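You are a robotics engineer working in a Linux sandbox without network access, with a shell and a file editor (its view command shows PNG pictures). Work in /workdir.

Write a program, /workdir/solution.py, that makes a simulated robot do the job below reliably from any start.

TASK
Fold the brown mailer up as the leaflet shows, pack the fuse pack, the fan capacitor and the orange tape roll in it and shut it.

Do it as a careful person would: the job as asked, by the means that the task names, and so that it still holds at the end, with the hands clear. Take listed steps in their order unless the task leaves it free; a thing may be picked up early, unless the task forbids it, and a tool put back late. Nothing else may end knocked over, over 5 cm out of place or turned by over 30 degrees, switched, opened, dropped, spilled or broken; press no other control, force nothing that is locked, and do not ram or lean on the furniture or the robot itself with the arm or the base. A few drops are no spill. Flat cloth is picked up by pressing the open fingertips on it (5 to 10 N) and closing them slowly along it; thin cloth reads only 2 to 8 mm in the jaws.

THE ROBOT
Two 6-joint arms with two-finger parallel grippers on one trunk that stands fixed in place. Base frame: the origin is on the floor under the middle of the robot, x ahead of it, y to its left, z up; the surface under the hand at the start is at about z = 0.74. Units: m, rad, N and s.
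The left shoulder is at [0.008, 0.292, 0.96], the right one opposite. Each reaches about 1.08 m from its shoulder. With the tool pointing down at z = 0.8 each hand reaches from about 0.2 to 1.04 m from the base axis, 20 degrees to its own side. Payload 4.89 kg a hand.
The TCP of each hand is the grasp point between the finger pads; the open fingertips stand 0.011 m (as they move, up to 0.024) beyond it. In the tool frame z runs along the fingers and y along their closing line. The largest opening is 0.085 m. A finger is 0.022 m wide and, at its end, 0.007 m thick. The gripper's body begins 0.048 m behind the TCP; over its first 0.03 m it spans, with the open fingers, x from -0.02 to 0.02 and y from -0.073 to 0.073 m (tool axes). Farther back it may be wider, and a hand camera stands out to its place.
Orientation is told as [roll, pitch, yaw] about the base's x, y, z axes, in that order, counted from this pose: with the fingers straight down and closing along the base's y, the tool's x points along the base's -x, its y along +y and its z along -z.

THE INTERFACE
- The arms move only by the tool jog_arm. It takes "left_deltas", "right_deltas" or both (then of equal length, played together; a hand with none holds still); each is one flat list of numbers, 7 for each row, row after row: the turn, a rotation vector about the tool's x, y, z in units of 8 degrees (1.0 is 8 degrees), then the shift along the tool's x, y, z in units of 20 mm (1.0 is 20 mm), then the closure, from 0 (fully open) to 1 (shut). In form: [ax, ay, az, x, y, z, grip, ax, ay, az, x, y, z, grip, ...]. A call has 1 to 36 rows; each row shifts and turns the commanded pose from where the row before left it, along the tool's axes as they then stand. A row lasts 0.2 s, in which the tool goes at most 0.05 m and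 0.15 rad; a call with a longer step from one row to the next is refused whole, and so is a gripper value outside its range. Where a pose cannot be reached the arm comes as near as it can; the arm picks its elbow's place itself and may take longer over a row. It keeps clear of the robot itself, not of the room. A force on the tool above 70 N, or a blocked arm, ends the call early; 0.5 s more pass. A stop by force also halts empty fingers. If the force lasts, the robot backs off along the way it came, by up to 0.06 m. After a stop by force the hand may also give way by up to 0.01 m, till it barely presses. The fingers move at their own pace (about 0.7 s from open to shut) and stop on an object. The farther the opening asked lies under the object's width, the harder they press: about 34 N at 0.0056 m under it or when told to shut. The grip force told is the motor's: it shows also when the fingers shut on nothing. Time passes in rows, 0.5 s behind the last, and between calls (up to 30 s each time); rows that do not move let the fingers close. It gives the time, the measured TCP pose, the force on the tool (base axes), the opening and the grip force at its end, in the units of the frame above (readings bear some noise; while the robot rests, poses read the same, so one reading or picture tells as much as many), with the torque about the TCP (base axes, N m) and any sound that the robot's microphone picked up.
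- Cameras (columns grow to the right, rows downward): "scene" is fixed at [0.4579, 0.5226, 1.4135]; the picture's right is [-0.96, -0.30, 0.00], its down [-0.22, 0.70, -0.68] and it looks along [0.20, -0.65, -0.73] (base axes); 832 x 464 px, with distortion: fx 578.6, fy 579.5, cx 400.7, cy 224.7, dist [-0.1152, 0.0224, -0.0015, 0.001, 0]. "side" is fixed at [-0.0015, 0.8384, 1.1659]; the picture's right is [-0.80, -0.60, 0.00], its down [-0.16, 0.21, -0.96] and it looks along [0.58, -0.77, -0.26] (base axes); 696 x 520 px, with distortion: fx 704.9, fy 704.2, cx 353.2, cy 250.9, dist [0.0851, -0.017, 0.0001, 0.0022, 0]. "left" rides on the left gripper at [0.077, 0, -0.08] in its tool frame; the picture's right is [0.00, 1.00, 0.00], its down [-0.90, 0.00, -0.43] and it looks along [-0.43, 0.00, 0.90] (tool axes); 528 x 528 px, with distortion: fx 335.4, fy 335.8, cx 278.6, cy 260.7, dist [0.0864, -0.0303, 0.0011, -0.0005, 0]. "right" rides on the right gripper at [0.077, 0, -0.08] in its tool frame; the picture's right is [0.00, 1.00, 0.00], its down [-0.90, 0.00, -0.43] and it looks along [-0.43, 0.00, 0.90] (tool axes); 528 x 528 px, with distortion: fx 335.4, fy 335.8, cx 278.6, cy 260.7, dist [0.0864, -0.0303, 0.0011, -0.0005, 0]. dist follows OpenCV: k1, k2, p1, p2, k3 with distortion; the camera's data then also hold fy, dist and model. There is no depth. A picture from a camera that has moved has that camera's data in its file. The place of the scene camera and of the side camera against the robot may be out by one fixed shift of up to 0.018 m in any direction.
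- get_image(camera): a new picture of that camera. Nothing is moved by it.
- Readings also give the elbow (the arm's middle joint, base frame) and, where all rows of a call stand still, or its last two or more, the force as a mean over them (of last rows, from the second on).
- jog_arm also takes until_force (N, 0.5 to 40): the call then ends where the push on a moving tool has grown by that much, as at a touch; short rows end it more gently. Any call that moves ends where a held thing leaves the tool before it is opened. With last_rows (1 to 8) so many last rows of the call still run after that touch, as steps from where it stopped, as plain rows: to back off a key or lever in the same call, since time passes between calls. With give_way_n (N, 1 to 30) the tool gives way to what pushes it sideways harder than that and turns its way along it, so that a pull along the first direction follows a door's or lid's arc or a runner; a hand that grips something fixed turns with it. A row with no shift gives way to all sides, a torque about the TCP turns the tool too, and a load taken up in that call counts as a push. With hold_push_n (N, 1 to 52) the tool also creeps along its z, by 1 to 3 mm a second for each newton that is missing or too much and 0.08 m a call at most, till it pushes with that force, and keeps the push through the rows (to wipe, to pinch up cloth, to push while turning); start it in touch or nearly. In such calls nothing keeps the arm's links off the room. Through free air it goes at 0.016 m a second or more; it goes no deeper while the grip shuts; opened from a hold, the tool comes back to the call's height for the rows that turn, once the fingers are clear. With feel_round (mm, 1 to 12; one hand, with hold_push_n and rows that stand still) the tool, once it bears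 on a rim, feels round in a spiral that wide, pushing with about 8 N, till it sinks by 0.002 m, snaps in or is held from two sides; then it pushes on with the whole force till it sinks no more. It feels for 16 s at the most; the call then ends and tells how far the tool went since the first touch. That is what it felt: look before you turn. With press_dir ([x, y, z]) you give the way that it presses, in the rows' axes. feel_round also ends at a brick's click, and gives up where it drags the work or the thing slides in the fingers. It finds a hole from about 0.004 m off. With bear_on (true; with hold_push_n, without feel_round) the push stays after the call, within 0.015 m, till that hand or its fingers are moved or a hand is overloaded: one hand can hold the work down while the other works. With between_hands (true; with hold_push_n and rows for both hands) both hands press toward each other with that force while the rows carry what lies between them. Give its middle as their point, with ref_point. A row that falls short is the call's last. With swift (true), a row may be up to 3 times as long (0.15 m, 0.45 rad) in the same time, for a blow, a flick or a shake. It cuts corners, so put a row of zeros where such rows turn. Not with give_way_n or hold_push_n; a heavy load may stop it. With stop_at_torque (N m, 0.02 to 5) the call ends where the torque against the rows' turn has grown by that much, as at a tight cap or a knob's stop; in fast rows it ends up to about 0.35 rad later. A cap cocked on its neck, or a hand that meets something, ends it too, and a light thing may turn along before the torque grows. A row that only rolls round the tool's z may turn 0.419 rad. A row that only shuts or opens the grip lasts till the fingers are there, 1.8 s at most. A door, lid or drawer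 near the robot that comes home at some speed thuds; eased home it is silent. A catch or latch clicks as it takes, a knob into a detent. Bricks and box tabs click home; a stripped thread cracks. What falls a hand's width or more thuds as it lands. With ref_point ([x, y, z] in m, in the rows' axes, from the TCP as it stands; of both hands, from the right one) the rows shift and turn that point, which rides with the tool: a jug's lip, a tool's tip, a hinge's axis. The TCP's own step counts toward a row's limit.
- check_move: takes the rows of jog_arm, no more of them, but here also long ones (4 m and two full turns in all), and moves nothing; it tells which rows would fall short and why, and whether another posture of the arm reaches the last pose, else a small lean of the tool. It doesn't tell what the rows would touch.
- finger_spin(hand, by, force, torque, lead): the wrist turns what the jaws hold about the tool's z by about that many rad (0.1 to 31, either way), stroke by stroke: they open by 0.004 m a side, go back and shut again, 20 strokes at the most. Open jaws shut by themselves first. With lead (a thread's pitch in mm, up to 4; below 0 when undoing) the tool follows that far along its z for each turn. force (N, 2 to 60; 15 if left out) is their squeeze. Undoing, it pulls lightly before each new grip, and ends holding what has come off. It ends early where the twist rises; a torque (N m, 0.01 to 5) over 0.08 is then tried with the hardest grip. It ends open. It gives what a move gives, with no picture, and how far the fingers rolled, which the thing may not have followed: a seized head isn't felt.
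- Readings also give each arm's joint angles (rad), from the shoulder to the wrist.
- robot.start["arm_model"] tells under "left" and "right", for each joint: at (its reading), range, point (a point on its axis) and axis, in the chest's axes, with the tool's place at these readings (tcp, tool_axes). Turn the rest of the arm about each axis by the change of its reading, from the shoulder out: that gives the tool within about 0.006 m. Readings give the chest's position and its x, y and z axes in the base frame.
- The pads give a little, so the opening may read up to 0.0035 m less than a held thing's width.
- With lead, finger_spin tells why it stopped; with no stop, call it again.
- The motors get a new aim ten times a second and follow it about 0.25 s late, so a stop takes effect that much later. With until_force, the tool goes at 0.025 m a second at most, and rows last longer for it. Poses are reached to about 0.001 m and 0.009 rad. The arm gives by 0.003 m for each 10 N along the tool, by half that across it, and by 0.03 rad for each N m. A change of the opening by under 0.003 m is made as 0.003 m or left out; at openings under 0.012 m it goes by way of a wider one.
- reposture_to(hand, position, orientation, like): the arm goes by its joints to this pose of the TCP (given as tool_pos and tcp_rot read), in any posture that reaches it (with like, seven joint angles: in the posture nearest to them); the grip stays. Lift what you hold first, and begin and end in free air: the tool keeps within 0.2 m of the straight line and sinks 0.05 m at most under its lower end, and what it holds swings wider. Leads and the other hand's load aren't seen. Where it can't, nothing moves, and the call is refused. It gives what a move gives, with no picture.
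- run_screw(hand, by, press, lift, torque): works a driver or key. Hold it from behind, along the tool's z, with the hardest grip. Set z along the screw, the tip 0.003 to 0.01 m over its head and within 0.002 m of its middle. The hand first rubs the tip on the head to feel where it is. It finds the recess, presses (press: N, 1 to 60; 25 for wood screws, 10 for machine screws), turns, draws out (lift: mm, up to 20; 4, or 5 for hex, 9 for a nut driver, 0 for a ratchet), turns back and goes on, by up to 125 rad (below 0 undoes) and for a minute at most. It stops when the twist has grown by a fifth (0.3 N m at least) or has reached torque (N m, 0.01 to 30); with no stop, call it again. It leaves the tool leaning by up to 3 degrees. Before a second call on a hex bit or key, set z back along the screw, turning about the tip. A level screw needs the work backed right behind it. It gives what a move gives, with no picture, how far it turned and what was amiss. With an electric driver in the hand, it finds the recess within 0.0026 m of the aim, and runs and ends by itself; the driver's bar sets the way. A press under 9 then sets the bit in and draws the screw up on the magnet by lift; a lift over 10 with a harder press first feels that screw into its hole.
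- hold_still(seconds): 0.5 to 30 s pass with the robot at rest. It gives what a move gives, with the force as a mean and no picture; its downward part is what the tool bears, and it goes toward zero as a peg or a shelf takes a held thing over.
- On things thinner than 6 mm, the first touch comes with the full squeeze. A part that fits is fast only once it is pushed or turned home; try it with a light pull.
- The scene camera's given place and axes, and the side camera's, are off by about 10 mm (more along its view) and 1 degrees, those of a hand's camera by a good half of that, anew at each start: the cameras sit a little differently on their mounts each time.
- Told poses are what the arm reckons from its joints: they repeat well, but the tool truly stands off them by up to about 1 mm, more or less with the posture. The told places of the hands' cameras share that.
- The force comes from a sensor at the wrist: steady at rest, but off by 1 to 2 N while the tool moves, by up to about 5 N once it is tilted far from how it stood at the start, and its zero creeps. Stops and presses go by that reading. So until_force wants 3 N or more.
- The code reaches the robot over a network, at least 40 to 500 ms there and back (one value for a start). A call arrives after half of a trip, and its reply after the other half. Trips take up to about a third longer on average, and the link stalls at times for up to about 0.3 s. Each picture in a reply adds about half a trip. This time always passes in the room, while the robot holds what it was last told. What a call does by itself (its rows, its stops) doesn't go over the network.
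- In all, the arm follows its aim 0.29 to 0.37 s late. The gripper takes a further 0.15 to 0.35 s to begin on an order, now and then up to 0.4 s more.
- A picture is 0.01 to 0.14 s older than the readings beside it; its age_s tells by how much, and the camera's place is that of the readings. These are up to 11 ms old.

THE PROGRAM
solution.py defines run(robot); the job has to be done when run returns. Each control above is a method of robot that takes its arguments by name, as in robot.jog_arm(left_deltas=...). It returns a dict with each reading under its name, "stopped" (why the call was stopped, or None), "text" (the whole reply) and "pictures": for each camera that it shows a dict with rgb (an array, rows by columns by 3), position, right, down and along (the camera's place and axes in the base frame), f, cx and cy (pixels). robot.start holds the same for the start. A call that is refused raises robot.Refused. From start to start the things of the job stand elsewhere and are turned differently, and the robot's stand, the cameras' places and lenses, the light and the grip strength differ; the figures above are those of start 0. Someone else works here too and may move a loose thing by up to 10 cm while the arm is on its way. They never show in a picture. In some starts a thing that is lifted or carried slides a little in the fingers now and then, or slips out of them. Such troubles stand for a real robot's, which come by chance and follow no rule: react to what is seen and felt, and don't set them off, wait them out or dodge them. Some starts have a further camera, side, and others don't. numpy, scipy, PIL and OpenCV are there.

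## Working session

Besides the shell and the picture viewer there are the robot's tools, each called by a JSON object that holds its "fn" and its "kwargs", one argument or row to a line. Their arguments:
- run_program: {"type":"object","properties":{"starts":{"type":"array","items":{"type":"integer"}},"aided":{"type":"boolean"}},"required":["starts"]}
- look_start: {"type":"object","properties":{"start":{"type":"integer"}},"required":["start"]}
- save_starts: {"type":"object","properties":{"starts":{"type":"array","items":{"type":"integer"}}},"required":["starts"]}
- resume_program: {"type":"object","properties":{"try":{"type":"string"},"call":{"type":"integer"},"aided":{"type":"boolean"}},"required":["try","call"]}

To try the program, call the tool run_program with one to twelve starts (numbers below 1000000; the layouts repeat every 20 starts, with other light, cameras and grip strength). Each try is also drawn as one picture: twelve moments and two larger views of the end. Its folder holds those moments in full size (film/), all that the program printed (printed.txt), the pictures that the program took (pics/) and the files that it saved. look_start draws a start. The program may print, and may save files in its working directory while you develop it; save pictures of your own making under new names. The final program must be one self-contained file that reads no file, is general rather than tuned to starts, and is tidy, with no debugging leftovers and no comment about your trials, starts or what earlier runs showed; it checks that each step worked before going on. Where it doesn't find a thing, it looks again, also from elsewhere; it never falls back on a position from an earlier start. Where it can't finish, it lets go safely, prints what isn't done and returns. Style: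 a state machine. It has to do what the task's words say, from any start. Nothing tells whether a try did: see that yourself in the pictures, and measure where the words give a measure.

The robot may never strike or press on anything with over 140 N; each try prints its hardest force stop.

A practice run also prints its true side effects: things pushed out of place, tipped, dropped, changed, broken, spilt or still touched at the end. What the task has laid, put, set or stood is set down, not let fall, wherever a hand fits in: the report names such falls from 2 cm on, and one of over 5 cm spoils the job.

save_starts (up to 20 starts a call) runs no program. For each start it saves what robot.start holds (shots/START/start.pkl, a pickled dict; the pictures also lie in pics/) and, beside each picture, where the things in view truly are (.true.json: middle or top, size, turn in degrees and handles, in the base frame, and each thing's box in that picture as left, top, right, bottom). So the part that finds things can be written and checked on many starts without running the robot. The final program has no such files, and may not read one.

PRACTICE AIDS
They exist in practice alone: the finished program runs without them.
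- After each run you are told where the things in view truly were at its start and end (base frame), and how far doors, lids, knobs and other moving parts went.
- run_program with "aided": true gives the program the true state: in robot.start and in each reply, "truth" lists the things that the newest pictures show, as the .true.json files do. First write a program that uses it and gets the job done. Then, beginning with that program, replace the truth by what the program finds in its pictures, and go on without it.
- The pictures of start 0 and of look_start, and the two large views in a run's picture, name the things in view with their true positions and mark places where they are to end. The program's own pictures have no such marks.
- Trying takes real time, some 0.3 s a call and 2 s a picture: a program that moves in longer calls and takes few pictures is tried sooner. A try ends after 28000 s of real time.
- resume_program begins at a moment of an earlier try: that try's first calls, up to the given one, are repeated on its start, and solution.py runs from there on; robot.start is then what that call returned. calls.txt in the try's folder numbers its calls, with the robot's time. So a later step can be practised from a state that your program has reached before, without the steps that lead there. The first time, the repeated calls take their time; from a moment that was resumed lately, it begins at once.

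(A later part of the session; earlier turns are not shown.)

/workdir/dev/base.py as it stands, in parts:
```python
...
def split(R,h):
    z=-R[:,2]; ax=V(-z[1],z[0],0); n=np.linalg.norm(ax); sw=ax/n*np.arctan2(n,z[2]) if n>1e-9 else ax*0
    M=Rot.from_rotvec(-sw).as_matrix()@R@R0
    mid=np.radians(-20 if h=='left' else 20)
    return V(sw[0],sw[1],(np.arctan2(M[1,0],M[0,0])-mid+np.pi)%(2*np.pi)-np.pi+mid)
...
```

```bash
cd /workdir/dev; cat s1.py s2.py s3.py s4.py
```

```text
def G(w): return float(np.clip(1-w/85,0,1))
def u(a): return V(0,-cd(a),sd(a))
def nrm(a): return V(0,sd(a),cd(a))
LEFT=V(-1,0,0)
def slide(s,c,yaw):
    for i in range(3):
        m=s.th['brown mailer']
        if np.hypot(m['centre'][0]-c[0],m['centre'][1]-c[1])<0.006 and abs(m['yaw']-yaw)<2.5: break
        drag(s,c,yaw)
def flip(s,X=-30):
    HB=V(X,54,1.5); P=aim((0.45,0.5,0.75),(0.5,0.55,-0.67))
    w=40
    def fork(a,tool,r,off,w,g=None):
        "middle of the jaws' tips at radius r, off the panel's plane"
        return W(HB+r*u(a)+off*nrm(a),aim(u(tool),LEFT),G(w) if g is None else g,ref=(0,0,tipz(w)))
    def low(a,tool,r,z,w):
        k=fork(a,tool,r,z,w); k.p=k.p+nrm(tool)*w/2; return k
    k=low(0,45,205,40,w)
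    s.go(left=k,right=W((45,105,14),P,1))
    s.go(right=W((45,105,5),P,1),left=low(0,45,195,-16,w));servo(s,'right',(0,0,25),2,'')
    s.go(left=[low(0,45,169,-16,w),low(2,45,169,-10,w),low(10,45,168,-9,w),low(20,45,166,-8,w),low(30,45,162,-6,w),low(40,45,158,-3,w),low(48,48,150,-1.5,w)],tag='under')
    def held(a,t,sl=25,r=42,w=3,off=0,d=V(0,0,0)): return W(d+HB+108*u(a)+r*u(t)+off*nrm(t),aim(u(t)*cd(sl)+LEFT*sd(sl),LEFT),1 if w<4 else G(w))
    s.go(left=[held(a,a,np.interp(a,[60,95],[0,25]),w=10,off=3) for a in range(50,96,5)],tag='95')
    s.go(left=[held(95,95)]*5,tag='pinch')
    p=s.tip('right'); s.go(right=[W(p+V(10,12,20),P),W(p+V(220,0,150),aim((0.5,0.2,0.8),(0.5,0.55,-0.67)))],tag='off')
    s.go(left=[held(a,a,r=41) for a in list(range(100,141,5))+[140]*3],tag='140'); s.wait(3)
    s.go(left=[held(a,a) for a in range(135,79,-5)],tag='80')
    d=s.B.T@(V(580,0,740)-s.o)
    s.go(left=[held(a,np.interp(a,[0,80],[90,80])) for a in range(75,-1,-5)],tag='down')
    s.go(left=[held(0,90,d=V(0,0,6)),held(0,90,d=d+V(0,0,6)),held(0,90,d=d)],tag='moved')
    s.o=s.o+s.B@d; s.cmd={}
    s.go(left=[held(0,t) for t in (95,100,105,110,115,120,120,120)],tag='115'); s.wait(3)
    s.go(left=[held(0,t) for t in (115,110,105,100,95,90)],tag='90'); s.pic()
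def tips(w,sides=(-1,1)):
    z=tipz(w); return np.array([(x,k*(w/2+y),z-dz) for k in sides for y,dz0 in ((0,0),(7,0),(13,6)) for x,dz in ((-11,dz0+3),(-8,dz0),(8,dz0),(11,dz0+3))])
def touch(q,o,R,w=0,sides=(-1,1),**kw):
    "fingertip against the plane through q with normal o"
    P=tips(w,sides); ref=P[P[:,2]>=P[:,2].max()-.1].mean(0)
    return W(q-o*((P-ref)@R.T@o).min(),R,G(w),ref=ref,**kw)
def ear(s,h,sx,sy,a,top=170):
    ex=V(sx,0,0); eu=V(0,sy*cd(a),sd(a)); en=V(0,-sy*sd(a),cd(a)); H=V(sx*90,sy*54,1.5)
    def at(e,gap=0):
        r=np.interp(e,[0,45,170],[18,20,24]) if sy>0 else 40
        o=sd(e)*ex-cd(e)*en; b=V(0.76*sx,np.interp(e,[0,30,170],[0.15,0,-0.3] if sy>0 else [-0.1,0,0.3]),0.6)
        return touch(H+r*eu+36*(cd(e)*ex+sd(e)*en)+(1.5+gap)*o,o,aim(b,(0,-1,0)))
    e0=-55 if sy>0 else 0
    k=at(e0,15); k0=W(k.p+V(sx*70,sy*20,40),k.R,1,k.ref)
    s.go(**{h:[k0,W(k.p+V(sx*20,sy*10,10),k.R,1,k.ref),k]})
    for es in (list(range(e0,46,11)),(60,75,90),(105,120,135,150),(160,top,top,top)): s.go(**{h:[at(e) for e in es]},tag=f'ear{es[-1]}')
    s.wait(2)
    k=at(60,8); s.go(**{h:[at(e) for e in (150,135,120,105,90,75)]+[k,W(k.p+V(sx*80,0,40),k.R,1,k.ref)]},tag='back')
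def chain(sx,o,t,i,c):
    "point at c along the inner wall on its pushed face, and that face's normal"
    d=lambda a:V(sx*cd(a),0,sd(a))
    n=V(sx*sd(o+t+i),0,-cd(o+t+i))
    return V(sx*93,0,1.5)+73*d(o)+7*d(o+t)+c*d(o+t+i)+1.5*n,n
def side(s,h,sx):
    g='left' if h=='right' else 'right'
    def T(t): return aim((sx*sd(t),0,cd(t)),(0,-1,0))
    inner=(1,) if (T(0)[:,1]@V(sx,0,0))<0 else (-1,)
    p,R=s.cmd.get(g) or s.pose(g); piv=V(-sx*244,0,0); M=ry(-sx*4)
    s.go(**{g:W(piv+M@(p-piv)+V(0,0,3),M@R,ref=(0,0,0),v=6),h:W((sx*290,0,60),T(50),1)},tag='tilt')
    s.go(**{h:[W((sx*275,0,8),T(50),1),W((sx*236,0,8),T(50),1)]},tag='under')
    def at(o,t,c,tau,w=0):
        q,n=chain(sx,o,t,t,c); return touch(q,n,T(tau),w,inner)
    def up(psi,c,w):
        k=at(0,psi/2,c,50,w); k.p=k.p+V(0,0,26); return k
    def low(x,z,w,tau=50,**kw): return W((sx*x,0,z),T(tau),G(w),(0,-inner[0]*w/2,tipz(w)),**kw)
    s.go(**{h:[up(psi,c,w) for psi,c,w in ((0,60,0),(15,60,0),(30,60,10),(45,58,20),(60,54,30),(75,50,40),(90,45,50),(100,42,50))]},tag='psi100')
    s.go(**{h:[low(185,14,50,v=10),low(170,11,50,v=10),low(154,11,50,v=10)]},tag='in')
    s.go(**{g:W(p,R,ref=(0,0,0),v=6)},tag='lowered')
    def lift(o):
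        w=np.interp(o,[10,90],[50,70]); r=np.interp(o,[10,45,90],[61,58,50])
        return touch(V(sx*(93+r*cd(o)+1.5*sd(o)),0,1.5+r*sd(o)-1.5*cd(o)),V(sx*sd(o),0,-cd(o)),T(50),w,(-inner[0],))
    for os_ in ((15,22,30,38,45),(52,60,67,75),(80,85,89)): s.go(**{h:[lift(o) for o in os_]},tag=f'o{os_[-1]}')
    def vee(t,tau,c=45,gap=1):
        w=60
        for _ in range(4):
            k=at(90,t,c,tau,w); outer=k.p+k.R@(V(0,-inner[0]*w/2,tipz(w))-k.ref)
            w=np.clip(w+(94.5+gap-sx*outer[0])/cd(tau),3,80)
        return at(90,t,c,tau,w)
    for ts in ((35,40,45,50,55),(60,65,70),(75,80,85),(88,90,90,90)):
        s.go(**{h:[vee(t,np.interp(t,[35,45,70,90],[45,38,18,8])) for t in ts]},tag=f't{ts[-1]} w{s.r[h+"_width"]}')
    k=vee(90,8); k.g=1; s.go(**{h:[k]*4},tag='shut'); log(s.r[h+'_width']); s.pic()
    p,R=s.pose(h); s.go(**{h:[W(p,R,G(30),(0,0,0))]*4+[W(p+V(sx*10,0,90),R,G(30),(0,0,0))]},tag='free'); s.pic()
def front(t,X=-30,sl=25,r=42): return W(V(X,-54,1.5)+r*u(t),aim(u(t)*cd(sl)+LEFT*sd(sl),LEFT),1)
def backpush(a,gap=0,X=None):
    eu=V(0,cd(a),sd(a)); o=V(0,sd(a),-cd(a)); A=[60,90,130,165]
    f=lambda v:np.interp(a,A,v)
    R=aim((f([.6,.6,.5,.45]),f([.65,.5,.3,.25]),f([.45,.6,.8,.85])),(f([.7,.7,1,1]),f([-.7,-.7,-.5,0]),0))
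    return touch(V(f([65,50,25,15]) if X is None else X,54,1.5)+58*eu+(1.5+gap)*o,o,R)
def overfold(s,top=165):
    k=backpush(55,12)
    s.go(left=front(50),right=[W(k.p+V(160,0,100),k.R,1,k.ref),W(k.p+V(110,0,10),k.R,1,k.ref),k],tag='behind')
    for A in ((60,70,80,90),(100,110,120,130,135),(140,145,150,150),(155,155),(160,160),(165,165),(170,170),(175,175)):
        s.go(right=[backpush(a) for a in A],tag=f'b{A[-1]}')
        if s.force('right')[2]>22: break
    s.wait(3); s.pic()
    k=backpush(80,10)
    s.go(right=[backpush(a) for a in range(A[-1]-5,79,-8)]+[k,W(k.p+V(70,10,0),k.R,1,k.ref)],tag='back')
    s.go(left=front(90),tag='f90')
def TT(sx,t,lean=0): return aim((sx*sd(t),-sd(lean),cd(t)*cd(lean)),(0,-1,0))
def roll(s,h,sx):
    g='left' if h=='right' else 'right'
    T=lambda t:TT(sx,t)
    inner=(1,) if (T(0)[:,1]@V(sx,0,0))<0 else (-1,)
    p,R=s.cmd.get(g) or s.pose(g); piv=V(-sx*(244 if sx>0 else 95),0,0); M=ry(-sx*4)
    s.go(**{g:W(piv+M@(p-piv)+V(0,0,3),M@R,ref=(0,0,0),v=6),h:W((sx*290,0,60),T(50),1)},tag='tilt')
    s.go(**{h:[W((sx*275,0,8),T(50),1),W((sx*236,0,8),T(50),1)]},tag='under')
    def at(o,t,c,tau,w=0):
        q,n=chain(sx,o,t,t,c); return touch(q,n,T(tau),w,inner)
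    def up(psi,c,w):
        k=at(0,psi/2,c,50,w); k.p=k.p+V(0,0,26); return k
    def low(x,z,w,tau=50,**kw): return W((sx*x,0,z),T(tau),G(w),(0,-inner[0]*w/2,tipz(w)),**kw)
    for A in (((0,60,0),(15,60,0),(30,60,10)),((45,58,20),(60,54,30)),((75,50,40),(90,45,50),(100,42,50))):
        s.go(**{h:[up(*a) for a in A]},tag=f'psi{A[-1][0]}')
    s.go(**{h:[low(185,14,50,v=10),low(170,11,50,v=10),low(154,11,50,v=10)]},tag='in')
    s.go(**{g:W(p,R,ref=(0,0,0),v=6)},tag='lowered')
    def lift(o):
        w=np.interp(o,[10,90],[50,70]); r=np.interp(o,[10,45,90],[61,58,50])
        return touch(V(sx*(93+r*cd(o)+1.5*sd(o)),0,1.5+r*sd(o)-1.5*cd(o)),V(sx*sd(o),0,-cd(o)),T(50),w,(-inner[0],))
    for os_ in ((15,22,30,38,45),(52,60,67,75),(80,85,89)): s.go(**{h:[lift(o) for o in os_]},tag=f'o{os_[-1]}')
    def vee(t,tau,c=45,gap=1):
        w=60
        for _ in range(4):
            k=at(90,t,c,tau,w); outer=k.p+k.R@(V(0,-inner[0]*w/2,tipz(w))-k.ref)
            w=np.clip(w+(94.5+gap-sx*outer[0])/cd(tau),3,80)
        return at(90,t,c,tau,w)
    for ts in ((35,40,45,50,55),(60,65,70),(75,80)):
        s.go(**{h:[vee(t,np.interp(t,[35,45,70,90],[45,38,18,8])) for t in ts]},tag=f't{ts[-1]} w{s.r[h+"_width"]}')
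    def jaw(x,z,w,tau=0,g=None): return W((sx*x,0,z),T(tau),G(w) if g is None else g,(0,0,tipz(max(w,10))),v=8)
    for a in ((82,15,28,3),(85,15,20,2),(88,15,13,0),(89.5,16,10,0,1),(89.5,10,10,0,1)):
        s.go(**{h:[jaw(*a)]*3},tag=f'{a}'); log(s.r[h+'_width'],s.r[h+'_grasp_force'])
    p,R=s.pose(h); s.go(**{h:[W(p,R,G(22),(0,0,0))]*4+[W(p+V(0,0,75),R,G(22),(0,0,0))]},tag='free')
    s.go(**{h:[W((sx*88,0,92),T(0),1)]*4+[W((sx*88,0,78),T(0),1),W((sx*88,0,64),T(0),1,v=3)]},tag='press')
    s.go(**{h:[W((sx*88,0,100),T(0),1)]},tag='up')
```

```bash
cd /workdir/dev; cat s5.py s6.py e10.py e13.py e14.py e16.py e17.py; cat b.sh l.sh m.py vis.py
```

```text
LH=V(0,55,74.5)
def wing(s,h,sx,a=84,top=170):
    ex=V(sx,0,0); eu=V(0,cd(a),sd(a)); en=V(0,-sd(a),cd(a)); H=LH+ex*82
    def at(e,gap=0):
        o=sd(e)*ex-cd(e)*en; b=V(0.76*sx,np.interp(e,[0,30,170],[0.15,0,-0.3]),0.6)
        return touch(H+52*eu+44*(cd(e)*ex+sd(e)*en)+(1.5+gap)*o,o,aim(b,(0,-1,0)))
    e0=-25
    k=at(e0,10); k0=W(k.p+V(sx*70,0,20),k.R,1,k.ref)
    s.go(**{h:[k0,k]})
    for es in (list(range(e0,46,14)),(60,75,90),(105,120,135,150),(160,top,top,top)): s.go(**{h:[at(e) for e in es]},tag=f'wing{es[-1]}')
    s.wait(2)
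    k=at(60,8); s.go(**{h:[at(e) for e in (150,135,120,105,90,75)]+[k,W(k.p+V(sx*80,0,20),k.R,1,k.ref)]},tag='back')
def astride(s,h,sx,Y=-16,lean=25):
    R=TT(sx,0,lean)
    s.go(**{h:[W((sx*150,Y-40,130),R,G(30)),W((sx*89.5,Y-23,100),R,G(30)),W((sx*89.5,Y,50),R,G(30))]},tag='astride')
    s.go(**{h:[W((sx*89.5,Y,50),R,1)]*5},tag='hold'); log(s.r[h+'_width'],s.r[h+'_grasp_force'])
def letgo(s,h,to):
    p,Q=s.pose(h); s.go(**{h:[W(p,Q,G(28),(0,0,0))]*4+[W(p-Q[:,2]*55,Q,G(28),(0,0,0)),to]},tag='off')
def pinwall(s,h,sx,F=20):
    R=aim((sx*sd(25),0,cd(25)),(sx,0,0)); w=60; ref=(-3,0,tipz(w))
    s.go(**{h:[W((sx*110,0,100),R,G(w),ref),W((sx*94.5,0,80),R,G(w),ref),W((sx*94.5,0,73),R,G(w),ref,v=3)]},tag='pin')
    servo(s,h,(0,0,F),2)
def lidpush(a,gap=0):
    eu=V(0,cd(a),sd(a)); o=V(0,sd(a),-cd(a)); A=[70,90,130,180]
    f=lambda v:np.interp(a,A,v)
    R=aim((f([.6,.6,.5,.35]),f([.6,.5,.3,0]),f([.5,.6,.8,.9])),(1,f([-1,-1,-.5,0]),0))
    return touch(LH+V(f([45,40,20,10]),0,0)+82*eu+(1.5+gap)*o,o,R)
def knee(phi,T,a,b,gap=0,X=0,**kw):
    "inner tip edges of the two fingers on the lid, a before the tuck crease, and on the tuck, b beyond it"
    d1=V(0,-cd(phi),sd(phi)); n1=V(0,sd(phi),cd(phi)); d2=V(0,-cd(T-phi),-sd(T-phi)); n2=V(0,-sd(T-phi),cd(T-phi))
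    K=LH+104.5*d1+V(X,0,0); p1=K-a*d1+(1.5+gap)*n1; p2=K+b*d2+1.5*n2
    e=p1-p2; w=np.linalg.norm(e); bk=V(0,-e[2],e[1])/w
    return W((p1+p2)/2,aim(bk,(1,0,0)),G(w),(0,0,tipz(w)),**kw)
def shut(s):
    k=lidpush(72,12)
    s.go(right=[W((230,60,190),k.R,1,k.ref),W(k.p+V(110,10,10),k.R,1,k.ref),k],tag='behind')
    for A in ((80,90,100),(110,120),(130,140,150),(160,170,178,178)): s.go(right=[lidpush(a) for a in A],tag=f'lid{A[-1]}')
    s.pic()
    s.go(right=[knee(3,3,22,50,0,0)],tag='open')
    for P in (((4,25,22,52,3),(5,45,22,54,3)),((7,62,22,55,4),(11,75,22,55,4)),((17,86,22,53,4),(25,95,22,50,4)),((33,103,22,47,4),(42,110,22,45,4)),((43,116,22,42,3),),((36,116,24,35,0),(28,113,26,25,0))):
        s.go(right=[knee(*p,v=6) for p in P],tag=f'{P[-1]}')
    s.pic()
def tuck(s,top=95,lean=60):
    def at(a,T,w=3,t=30):
        d=V(0,cd(a+T),sd(a+T)); K=LH+104.5*V(0,cd(a),sd(a))
        return W(K+t*d+V(15,0,0),aim(d*cd(25)+V(sd(25),0,0),(1,0,0)),1 if w<4 else G(w))
    s.go(right=[at(82,0,70,100),at(82,0,70,30)],tag='over')
    s.go(right=[at(82,0)]*5,tag='pinch')
    f=lambda T:np.interp(T,[0,top],[82,90+lean-top])
    for Ts in np.array_split(np.linspace(0,top,13)[1:],3): s.go(right=[at(f(T),T) for T in Ts],tag=f'T{Ts[-1]}')
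    s.wait(2); s.pic()
    e=top*0.55
    s.go(right=[at(a,T) for a,T in np.linspace((f(top),top),(88,e),6)[1:]],tag='ret')
    s.go(right=[at(88,e,40)]*3+[at(88,e,40,95)],tag='out')
def pin1(s,h,sx,F=25):
    R=TT(sx,45); w=30; k=1 if R[:,1]@V(sx,0,0)<0 else -1; ref=(0,k*w/2,tipz(w))
    s.go(**{h:[W((sx*110,0,100),R,G(w),ref),W((sx*91.5,0,81),R,G(w),ref),W((sx*91.5,0,72),R,G(w),ref,v=3)]},tag='pin')
    servo(s,h,(0,0,F),2)
def shut2(s,T0=50):
    k=lidpush(68,12)
    s.go(right=[W((200,60,260),k.R,1,k.ref),W(k.p+V(110,10,30),k.R,1,k.ref),k],tag='behind')
    for A in ((80,90,100),(110,120),(130,136,136)): s.go(right=[lidpush(a) for a in A],tag=f'lid{A[-1]}')
    p=s.tip('right'); s.go(right=W(p+V(0,20,50),s.pose('right')[1]),tag='rel'); s.pic()
    k=knee(65,30,30,45); k0=W(k.p+V(0,10,30),k.R,k.g,k.ref)
    s.go(right=[k0,k],tag='open')
    for P in (((55,40,30,45),(45,50,30,45)),((45,65,30,45),(45,80,30,45)),((45,92,30,45),(45,104,30,45)),((45,116,30,45),),((37,116,30,44),(30,114,30,42))):
        s.go(right=[knee(*p,v=6) for p in P],tag=f'{P[-1]}')
    s.pic()
    def f1(phi,lean,w=50,a=25,dz=0):
        d1=V(0,-cd(phi),sd(phi)); n1=V(0,sd(phi),cd(phi)); R=aim((0,-sd(lean),cd(lean)),(1,0,0)); k=1 if R[1,1]>0 else -1
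        return W(LH+(104.5-a)*d1+(1.5+dz)*n1,R,G(w),(0,k*w/2,tipz(w)),v=6)
    for P in (((28,30,60,30),(22,15,60,30)),((15,5),(8,0)),((3,0),(0,0)),((-2,0),(-2,0))): s.go(right=[f1(*p) for p in P],tag=f'{P[-1]}')
    s.wait(5)
    s.go(right=f1(0,0,dz=60),tag='up'); s.wait(5)
def run(robot):
    s=Rig(robot); s.frame([0.58,0.0],-92); s.pic()
    k=backpush(65,12,X=65)
    s.go(right=[W((230,20,100),k.R,1,k.ref),W(k.p+V(110,10,10),k.R,1,k.ref),k],tag='behind')
    s.go(right=[backpush(a,X=65) for a in (70,80,85,90,93,93)],tag='b93')
    s.go(right=[backpush(a,X=65) for a in (96,96,96)],tag='b96')
    s.go(right=[backpush(a,X=65) for a in (99,99,99)],tag='b99'); s.wait(2)
    k=backpush(80,10,X=65)
    s.go(right=[k,W(k.p+V(110,10,10),k.R,1,k.ref),W((260,0,100),k.R,1,k.ref)],tag='back'); s.pic()
    side(s,'right',1)
def run(robot):
    s=Rig(robot); s.frame([0.58,0.0],-92); s.pic(); s.g['left']=1
    R=TT(1,0,20)
    s.go(right=[W((89.5,5,100),R,G(30))]*3+[W((89.5,5,38),R,G(30))],tag='astride')
    s.go(right=[W((89.5,5,38),R,1)]*5,tag='hold'); log(s.r['right_width'],s.r['right_grasp_force'])
    p,Q=s.pose('left'); s.go(left=[W(p,Q,G(25),(0,0,0))]*4+[W(p-Q[:,2]*70,Q,G(25),(0,0,0)),W((-200,-80,150),aim((-.76,0,.6),(0,-1,0)),1)],tag='off'); s.pic()
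    ear(s,'left',-1,1,90); s.go(left=W((-200,-20,120),s.pose('left')[1])); ear(s,'left',-1,-1,90); s.pic()
    roll(s,'left',-1); s.pic()
def run(robot):
    s=Rig(robot); s.frame([0.58,0.0],-92); s.pic(); s.g['right']=1
    astride(s,'left',-1)
    letgo(s,'right',W((200,0,170),TT(1,50),1)); s.pic()
    wing(s,'right',1); s.pic()
    letgo(s,'left',W((-150,-40,150),aim((-sd(25),0,cd(25)),(-1,0,0)),G(60)))
    pinwall(s,'left',-1); s.pic()
    shut(s)
def run(robot):
    s=Rig(robot); s.frame([0.58,0.0],-92); s.pic(); s.g['left']=1
    s.go(right=W((150,60,280),aim((sd(25),0,cd(25)),(1,0,0)),G(70)))
    tuck(s)
    letgo(s,'left',W((-150,-20,150),TT(-1,45),G(30)))
    pin1(s,'left',-1); s.pic()
    shut2(s)
    p=s.tip('left'); s.go(left=W(p+V(-80,0,80),s.pose('left')[1]),right=W((200,0,200),TT(1,0))); s.pic(); s.wait(20)
CAM=V(77,0,-80)
def view(p,head=0,pitch=0,g=0):
    return W(p,rz(head)@ry(25.4-pitch)@R0,g,CAM,v=40,w=8)
def run(robot):
    s=Rig(robot); s.frame([0,0],0); D=[]
    def shot(tag,*hs):
        for h in hs:
            q=s.rb.get_image(camera=h); s.note(q)
            D.append(dict(tag=tag,hand=h,pic=q['pictures'][h],truth=q.get('truth'),pos=s.r[h+'_tool_pos'],rot=s.r[h+'_tcp_rot']))
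    s.go(left=view((560,270,560),0,8),right=view((560,-270,560),0,8),tag='wide'); shot('wide','left','right')
    s.go(left=view((640,270,520),0,25),right=view((640,-270,520),0,25),tag='far'); shot('far','left','right')
    m=s.th['brown mailer']; c=V(*m['centre'][:2],0)*1e3+rz(m['yaw'])@V(0,60,0)
    for h,k in (('left',1),('right',-1)):
        for hd,z in ((-20,400),(80,400),(-110,330)):
            f=rz(hd*k)@V(1,0,0)
            try: s.go(**{h:view(c+f*z*0.25+V(0,0,z),hd*k,0)},tag=f'{h}{hd}'); shot('blank',h)
            except Exception as e: log('fail',h,hd); s.cmd={}
        s.go(**{h:view((560,k*400,400),0,0)},tag='away')
    for n in ('fuse pack','fan capacitor','orange tape roll'):
        if n not in s.th: continue
        c=V(*s.th[n]['centre'][:2],0)*1e3; h='left' if c[1]>0 else 'right'
        s.go(**{h:view(c+V(15,0,230),0,0)},tag=n); shot(n,h)
    pickle.dump(D,open('data.pkl','wb'))
#!/bin/bash
cd /workdir/dev; cat base.py "$@" > ../solution.py
#!/bin/bash
d=$(ls -d /workdir/runs/* | tail -1); echo $d; sed -E 's/ +/ /g; s/\[ /[/g; s/ \]/]/g; s/\.[0-9]? / /g; s/\.[0-9]?\]/]/g; s/-0\b/0/g' $d/log.txt | cut -c1-${2:-260} | tail -${1:-70}; tail -2 $d/printed.txt | cut -c1-300
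import sys,glob,cv2,numpy as np
d=sorted(glob.glob('/workdir/runs/*'))[-1]
if sys.argv[1].isdigit() and len(sys.argv[1])==3: d=glob.glob(f'/workdir/runs/{sys.argv[1]}_*')[0]; sys.argv.pop(1)
pat=sys.argv[1]; n=int(sys.argv[2]); H=int(sys.argv[3]) if len(sys.argv)>3 else 400
fs=sorted(glob.glob(f'{d}/pics/*{pat}*.png'))[-n:]
ims=[cv2.imread(f) for f in fs]; ims=[cv2.resize(i,(i.shape[1]*H//i.shape[0],H),interpolation=cv2.INTER_AREA) for i in ims]
rows=[[]]
for i in ims:
    if sum(x.shape[1] for x in rows[-1])+i.shape[1]>1500: rows.append([])
    rows[-1].append(i)
rows=[np.hstack(r) for r in rows]; Wd=max(r.shape[1] for r in rows)
cv2.imwrite('/workdir/v.png',np.vstack([np.pad(r,((0,0),(0,Wd-r.shape[1]),(0,0))) for r in rows])); print([f.split('/')[-1] for f in fs])
import numpy as np, cv2, pickle
def proj(p,P):
    P=np.asarray(P,float); d=P-np.array(p['position'])
    z=d@np.array(p['along']); x=d@np.array(p['right'])/z; y=d@np.array(p['down'])/z
    k1,k2,p1,p2,k3=p['dist']; r2=x*x+y*y; s=1+k1*r2+k2*r2*r2+k3*r2**3
    u=p['f']*(x*s+2*p1*x*y+p2*(r2+2*x*x))+p['cx']; v=p['fy']*(y*s+p1*(r2+2*y*y)+2*p2*x*y)+p['cy']
    bad=(z<0.01)|(r2>2.0)
    return np.stack([np.where(bad,-1e4,u),np.where(bad,-1e4,v)],-1)
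def rect(p,o,ex,ey,xr,yr,res):
    X,Y=np.meshgrid(np.arange(xr[0],xr[1],res),np.arange(yr[1],yr[0],-res))
    uv=proj(p,np.array(o)+X[...,None]*np.array(ex)+Y[...,None]*np.array(ey)).astype(np.float32)
    return cv2.remap(np.ascontiguousarray(p['rgb'][...,::-1]),uv[...,0],uv[...,1],cv2.INTER_CUBIC)
```

```bash
cd /workdir; cat > dev/sv.py <<'E'
import sys,pickle,cv2,numpy as np
D=pickle.load(open(f'/workdir/runs/037_start{sys.argv[1]}/data.pkl','rb'))
ims=[cv2.resize(d['pic']['rgb'][...,::-1],(370,370),interpolation=cv2.INTER_AREA) for d in D]
while len(ims)%4: ims.append(ims[0]*0)
cv2.imwrite('/workdir/v.png',np.vstack([np.hstack(ims[i:i+4]) for i in range(0,len(ims),4)]))
print([(d['tag'],d['hand']) for d in D]); print({k:v for k,v in D[0]['pic'].items() if k!='rgb'})
print([t for t in D[0]['truth'] if not t['name'].startswith('brown mailer ')])
E
python3 dev/sv.py 5
```

```text
[('wide', 'left'), ('wide', 'right'), ('far', 'left'), ('far', 'right'), ('blank', 'left'), ('blank', 'left'), ('blank', 'left'), ('blank', 'right'), ('blank', 'right'), ('fuse pack', 'left'), ('fan capacitor', 'right'), ('orange tape roll', 'right')]
{'position': array([0.559 , 0.2693, 1.2996]), 'right': array([-0.002 ,  1.    ,  0.0018]), 'down': array([0.9897, 0.0017, 0.1436]), 'along': array([ 0.1436,  0.0021, -0.9897]), 'f': 335.4, 'cx': 278.6, 'cy': 260.7, 'fy': 335.8, 'dist': array([ 0.0864, -0.0303,  0.0011, -0.0005,  0.    ]), 'model': 'radial', 'age_s': 0.103}
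[{'name': 'brown mailer', 'centre': [0.474, 0.061, 0.741], 'size': [0.186, 0.108, 0.003], 'yaw': -92.0, 'tilt': 0, 'foot_top_z': [0.74, 0.743]}, {'name': 'fuse pack', 'centre': [0.596, 0.295, 0.749], 'size': [0.07, 0.045, 0.018], 'yaw': 84.0, 'tilt': 0, 'foot_top_z': [0.74, 0.758]}, {'name': 'fan capacitor', 'centre': [0.618, -0.315, 0.749], 'size': [0.047, 0.04, 0.018], 'yaw': -41.0, 'tilt': 0, 'foot_top_z': [0.74, 0.758]}, {'name': 'orange tape roll', 'centre': [0.483, -0.381, 0.749], 'size': [0.052, 0.052, 0.018], 'yaw': 74.0, 'tilt': 0, 'foot_top_z': [0.74, 0.758]}]
```

View /workdir/v.png

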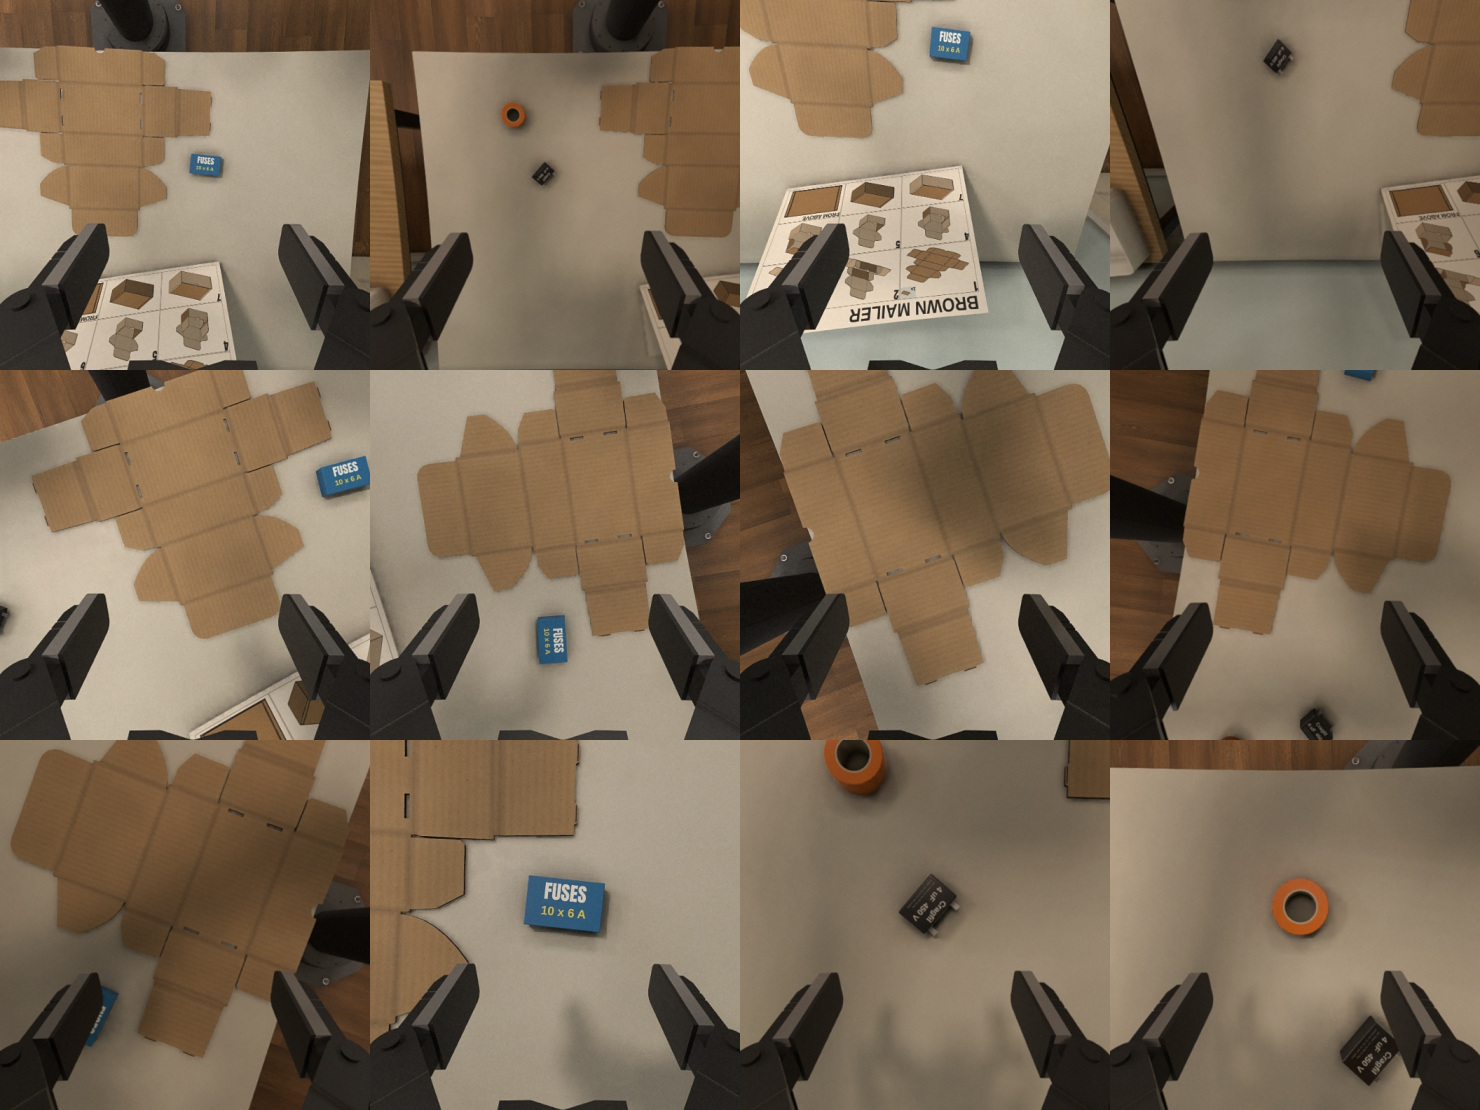

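```bash
cd /workdir; cat > dev/sv2.py <<'E'
import sys,pickle,cv2,numpy as np,glob
ims=[]
for k in (8,11,18,9,16):
    fs=sorted(glob.glob(f'/workdir/runs/037_start{k}/pics/*.png'))
    fs=[f for f in fs if not f.split('/')[-1].startswith('000')]
    print(k,[f.split('/')[-1] for f in fs])
    sel=fs[:4]+fs[-1:]
    ims.append(np.hstack([cv2.resize(cv2.imread(f),(300,300),interpolation=cv2.INTER_AREA) for f in sel]))
cv2.imwrite('/workdir/v.png',np.vstack(ims))
E
python3 dev/sv2.py
```

```text
8 ['002_left.png', '003_right.png', '005_left.png', '007_right.png', '011_left.png', '018_right.png', '021_right.png', '025_left.png', '027_right.png', '030_right.png']
11 ['002_left.png', '003_right.png', '005_left.png', '006_right.png', '010_left.png', '013_left.png', '018_right.png', '021_right.png', '025_left.png', '027_right.png', '030_right.png']
18 ['002_left.png', '003_right.png', '005_left.png', '006_right.png', '010_left.png', '017_right.png', '020_right.png', '024_left.png', '026_right.png', '028_right.png']
9 ['002_left.png', '003_right.png', '005_left.png', '006_right.png', '010_left.png', '013_left.png', '018_right.png', '021_right.png', '025_left.png']
16 ['002_left.png', '003_right.png', '005_left.png', '006_right.png', '010_left.png', '013_left.png', '018_right.png', '021_right.png', '025_left.png']
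```

View /workdir/v.png

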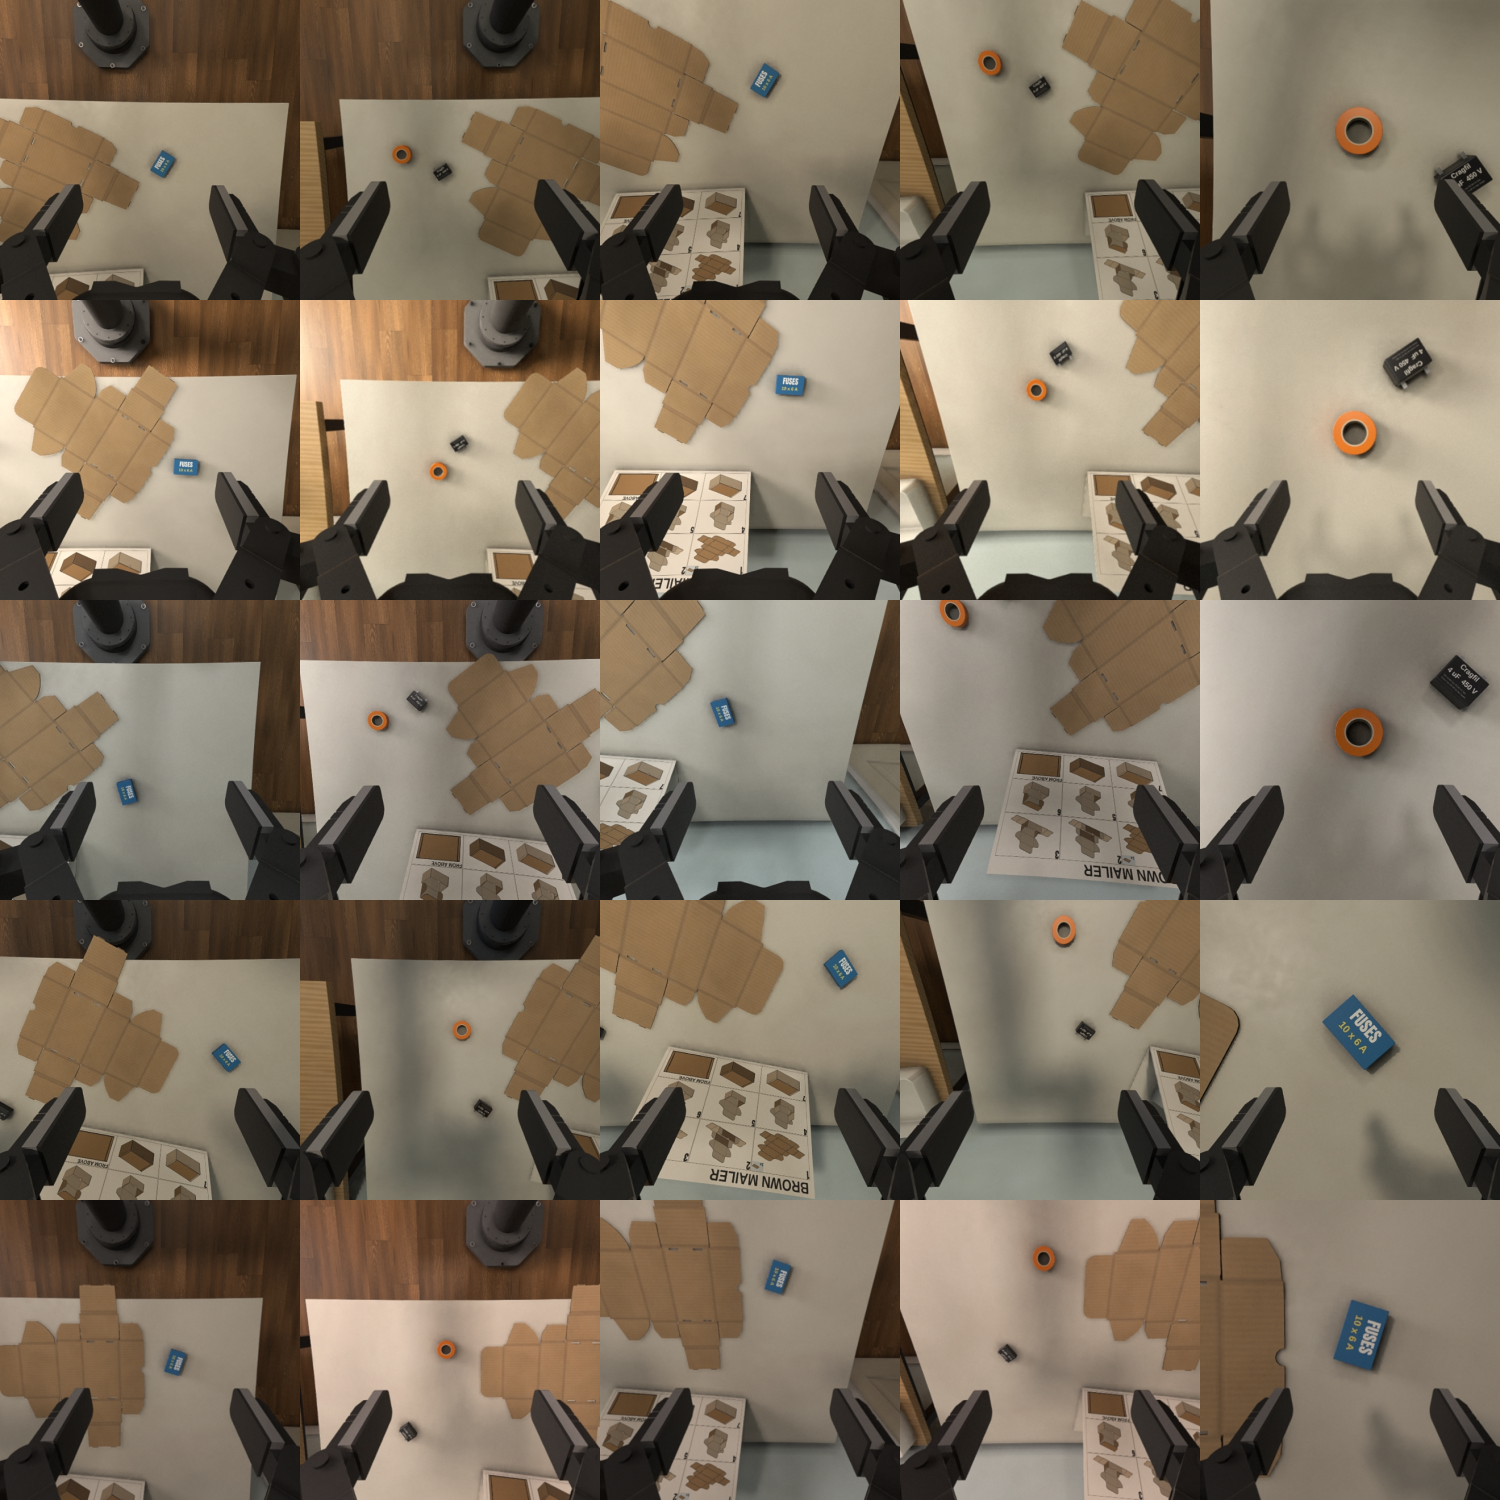

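```bash
cd /workdir; cat > dev/mounts.py <<'E'
import pickle,numpy as np,json,glob
from scipy.spatial.transform import Rotation as Rot
np.set_printoptions(precision=1,suppress=True,linewidth=200)
R0=np.diag([-1.,1.,-1.])
for k in range(20):
    s=pickle.load(open(f'shots/{k}/start.pkl','rb')); o=f'{k:2d} '
    for h in ('left','right'):
        R=Rot.from_euler('xyz',s[h+'_tcp_rot']).as_matrix()@R0; p=np.array(s[h+'_tool_pos']); c=s['pictures'][h]
        a=R.T@np.array(c['along'])
        o+=f"{R.T@(np.array(c['position'])-p)*1e3} {np.degrees(np.arctan2(-a[0],a[2])):.1f} f{c['f']:.0f} {c['rgb'].shape[:2]} tool{p*1e3} | "
    T={}
    for f in glob.glob(f'shots/{k}/pics/*.true.json'):
        j=json.load(open(f)); j=j['things'] if isinstance(j,dict) and 'things' in j else j
        for t in j: T[t['name']]=t
    print(o, s['chest position'] if 'chest position' in s else '')
    print('    ',{n[:6]:([int(x*1e3) for x in t['centre'][:2]],int(t['yaw'])) for n,t in T.items() if not n.startswith('brown mailer ') and 'centre' in t})
print(s.keys())
E
python3 dev/mounts.py
```

```text
 0 [ 77.5  -0.1 -79.7] 25.5 f335 (528, 528) tool[ 555.4   76.6 1077.1] | [ 76.9  -0.1 -80.1] 25.5 f335 (528, 528) tool[ 537.6 -526.7 1038.6] |  [0.0, -0.0, 0.9601]
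     {'brown ': ([702, -205], -40), 'fuse p': ([553, 174], 85), 'fan ca': ([647, -406], -152), 'orange': ([815, -445], 2)}
 1 [ 77.1   0.9 -79.5] 25.5 f335 (528, 528) tool[552.9  93.  978.1] | [ 77.1   0.1 -79.8] 25.5 f335 (528, 528) tool[ 538.1 -514.2 1018.8] |  [-0.0, 0.0, 0.96]
     {'brown ': ([628, -195], -19), 'fuse p': ([643, 265], 113), 'fan ca': ([528, -420], -110), 'orange': ([855, -376], 70)}
 2 [ 76.9   0.8 -79.7] 25.6 f335 (528, 528) tool[ 550.2  108.7 1024.4] | [ 76.7   0.1 -80. ] 25.5 f335 (528, 528) tool[ 592.  -355.  1077.7] |  [-0.0001, 0.0, 0.9601]
     {'brown ': ([622, -77], -67), 'fuse p': ([741, 404], -167), 'fan ca': ([609, -319], 147), 'orange': ([833, -352], -52)}
 3 [ 77.7   0.4 -79.7] 25.5 f335 (528, 528) tool[689.8 269.8 975.5] | [ 77.   -0.1 -80.1] 25.4 f335 (528, 528) tool[ 689.3 -361.3 1057.2] |  [-0.0, -0.0003, 0.9599]
     {'brown ': ([502, -2], -92), 'fuse p': ([675, 303], -14), 'fan ca': ([686, -216], 53), 'orange': ([462, -308], -75), 'mailer': ([956, 23], -94)}
 4 [ 76.3   0.5 -79.8] 25.5 f335 (528, 528) tool[ 549.9  108.5 1080.6] | [ 76.8   0.1 -79.9] 25.5 f335 (528, 528) tool[ 604.8 -387.1  993.8] |  [0.0, 0.0, 0.96]
     {'brown ': ([534, -19], -142), 'fuse p': ([615, 219], 114), 'fan ca': ([631, -372], 77), 'orange': ([580, -285], 131)}
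 5 [ 77.2  -0.6 -79.9] 25.6 f335 (528, 528) tool[ 567.9  188.4 1011.1] | [ 76.9   0.  -80.1] 25.6 f335 (528, 528) tool[ 586.2 -346.5 1044.2] |  [-0.0001, -0.0002, 0.9601]
     {'brown ': ([474, 61], -92), 'fuse p': ([596, 295], 84), 'fan ca': ([618, -315], -41), 'orange': ([483, -381], 74)}
 6 [ 77.9   0.1 -79.7] 25.5 f335 (528, 528) tool[ 622.8  149.4 1062.7] | [ 77.2  -0.1 -79.9] 25.5 f335 (528, 528) tool[ 599.6 -360.1 1037.3] |  [-0.0002, -0.0001, 0.9601]
     {'brown ': ([635, -9], -72), 'fuse p': ([781, 279], -42), 'fan ca': ([832, -189], -21), 'orange': ([762, -342], 136)}
 7 [ 77.    0.9 -79.8] 25.5 f335 (528, 528) tool[639.6 309.3 986.5] | [ 76.9   0.1 -79.7] 25.6 f335 (528, 528) tool[ 526.1 -192.  1062. ] |  [0.0002, 0.0001, 0.9599]
     {'brown ': ([567, 72], -41), 'fuse p': ([734, 418], 128), 'fan ca': ([477, -177], -2), 'orange': ([724, -236], 60)}
 8 [ 76.1  -0.5 -75.5] 25.5 f335 (528, 528) tool[704.1 251.3 994.8] | [ 76.9   0.1 -79.8] 25.4 f335 (528, 528) tool[ 586.8 -402.2 1082.3] |  [-0.0, -0.0, 0.96]
     {'brown ': ([681, -17], -115), 'fuse p': ([682, 294], 149), 'fan ca': ([704, -316], 123), 'orange': ([654, -429], 76)}
 9 [ 76.1  -0.2 -79.6] 25.4 f335 (528, 528) tool[726.3 339.9 995. ] | [ 76.6  -0.1 -79.9] 25.4 f335 (528, 528) tool[ 630.6 -245.2 1021.1] |  [-0.0001, -0.0, 0.96]
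     {'brown ': ([584, 33], -26), 'fuse p': ([667, 463], 42), 'fan ca': ([827, -185], -125), 'orange': ([588, -248], 116), 'mailer': ([1010, 194], -102)}
10 [ 76.5   0.6 -79.7] 25.4 f335 (528, 528) tool[707.1 294.1 986.4] | [ 76.7  -0.  -79.7] 25.4 f335 (528, 528) tool[ 635.3 -363.3 1063. ] |  [0.0001, 0.0001, 0.9599]
     {'brown ': ([530, -26], -74), 'fuse p': ([523, 324], -74), 'fan ca': ([713, -245], -49), 'orange': ([433, -244], -12)}
11 [ 77.   -0.9 -79.7] 25.5 f335 (528, 528) tool[ 608.5  258.  1004.2] | [ 74.6   0.4 -75.1] 25.5 f335 (528, 528) tool[ 635.7 -170.7 1037.4] |  [0.0001, -0.0001, 0.9599]
     {'brown ': ([649, 153], 146), 'fuse p': ([709, 355], 87), 'fan ca': ([631, -259], -57), 'orange': ([712, -323], 170)}
12 [ 76.6   0.3 -78.9] 25.5 f335 (528, 528) tool[721.7 259.8 975.7] | [ 76.9  -0.1 -79.8] 25.5 f335 (528, 528) tool[ 578.6 -404.2 1079.7] |  [0.0001, -0.0001, 0.9599]
     {'brown ': ([706, -90], -67), 'fuse p': ([800, 231], -6), 'fan ca': ([904, -214], 121), 'orange': ([650, -346], -28)}
13 [ 77.4  -0.5 -79.9] 25.5 f335 (528, 528) tool[ 533.3  171.4 1061.3] | [ 76.9   0.2 -79.7] 25.5 f335 (528, 528) tool[ 667.3 -295.5  974.6] |  [-0.0, -0.0, 0.9599]
     {'brown ': ([730, -14], -81), 'fuse p': ([577, 230], -163), 'fan ca': ([765, -354], 119), 'orange': ([586, -181], 90)}
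14 [ 77.2  -0.9 -79.5] 25.4 f335 (528, 528) tool[ 683.4  239.4 1014.3] | [ 77.    0.1 -79.4] 25.5 f335 (528, 528) tool[ 561.5 -266.2 1035.3] |  [-0.0001, 0.0002, 0.96]
     {'brown ': ([622, -70], -76), 'fuse p': ([621, 267], -77), 'fan ca': ([509, -280], -173), 'orange': ([465, -181], 147)}
15 [ 77.1   0.8 -79.8] 25.5 f335 (528, 528) tool[ 544.4  132.9 1080.3] | [ 76.9   0.1 -79.6] 25.5 f335 (528, 528) tool[ 641.7 -257.3  989.5] |  [-0.0001, 0.0001, 0.9602]
     {'brown ': ([693, -34], -108), 'fuse p': ([681, 380], 59), 'fan ca': ([719, -337], 44), 'orange': ([914, -268], 26)}
16 [ 76.4  -0.4 -79.8] 25.5 f335 (528, 528) tool[ 621.2  223.2 1056.1] | [ 76.9   0.  -79.9] 25.4 f335 (528, 528) tool[ 646.1 -360.5 1023.8] |  [-0.0001, 0.0002, 0.9599]
     {'brown ': ([709, 93], -180), 'fuse p': ([682, 312], -17), 'fan ca': ([896, -429], -145), 'orange': ([640, -308], -117)}
17 [ 76.1  -0.8 -79.5] 25.5 f335 (528, 528) tool[ 614.   154.8 1048.1] | [ 76.8   0.1 -79.6] 25.5 f335 (528, 528) tool[ 530.  -288.9 1072.4] |  [-0.0001, 0.0002, 0.9599]
     {'brown ': ([615, -96], -104), 'fuse p': ([694, 281], 144), 'fan ca': ([779, -330], -91), 'orange': ([846, -447], -113)}
18 [ 76.    0.4 -79.8] 25.5 f335 (528, 528) tool[ 594.9  132.9 1065.8] | [ 76.7  -0.  -80. ] 25.5 f335 (528, 528) tool[ 571.  -353.7 1058.7] |  [0.0001, -0.0001, 0.96]
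     {'brown ': ([659, -71], 126), 'fuse p': ([773, 174], 15), 'fan ca': ([502, -383], 47), 'orange': ([558, -495], 76)}
19 [ 79.8   0.1 -78.3] 25.5 f335 (528, 528) tool[ 545.9  123.8 1055.8] | [ 77.    0.1 -80. ] 25.5 f335 (528, 528) tool[ 520.3 -304.5 1069.8] |  [-0.0, 0.0, 0.9598]
     {'brown ': ([590, -47], -69), 'fuse p': ([602, 261], -51), 'fan ca': ([543, -411], -92), 'orange': ([731, -399], -160)}
dict_keys(['stopped', 'text', 'time_s', 'left_tool_pos', 'left_tcp_rot', 'left_ft_force', 'left_torque', 'left_width', 'left_grasp_force', 'left_joint angles', 'left_elbow', 'right_tool_pos', 'right_tcp_rot', 'right_ft_force', 'right_torque', 'right_width', 'right_grasp_force', 'right_joint angles', 'right_elbow', 'chest position', 'chest axes', 'pictures', 'arm_model'])
```

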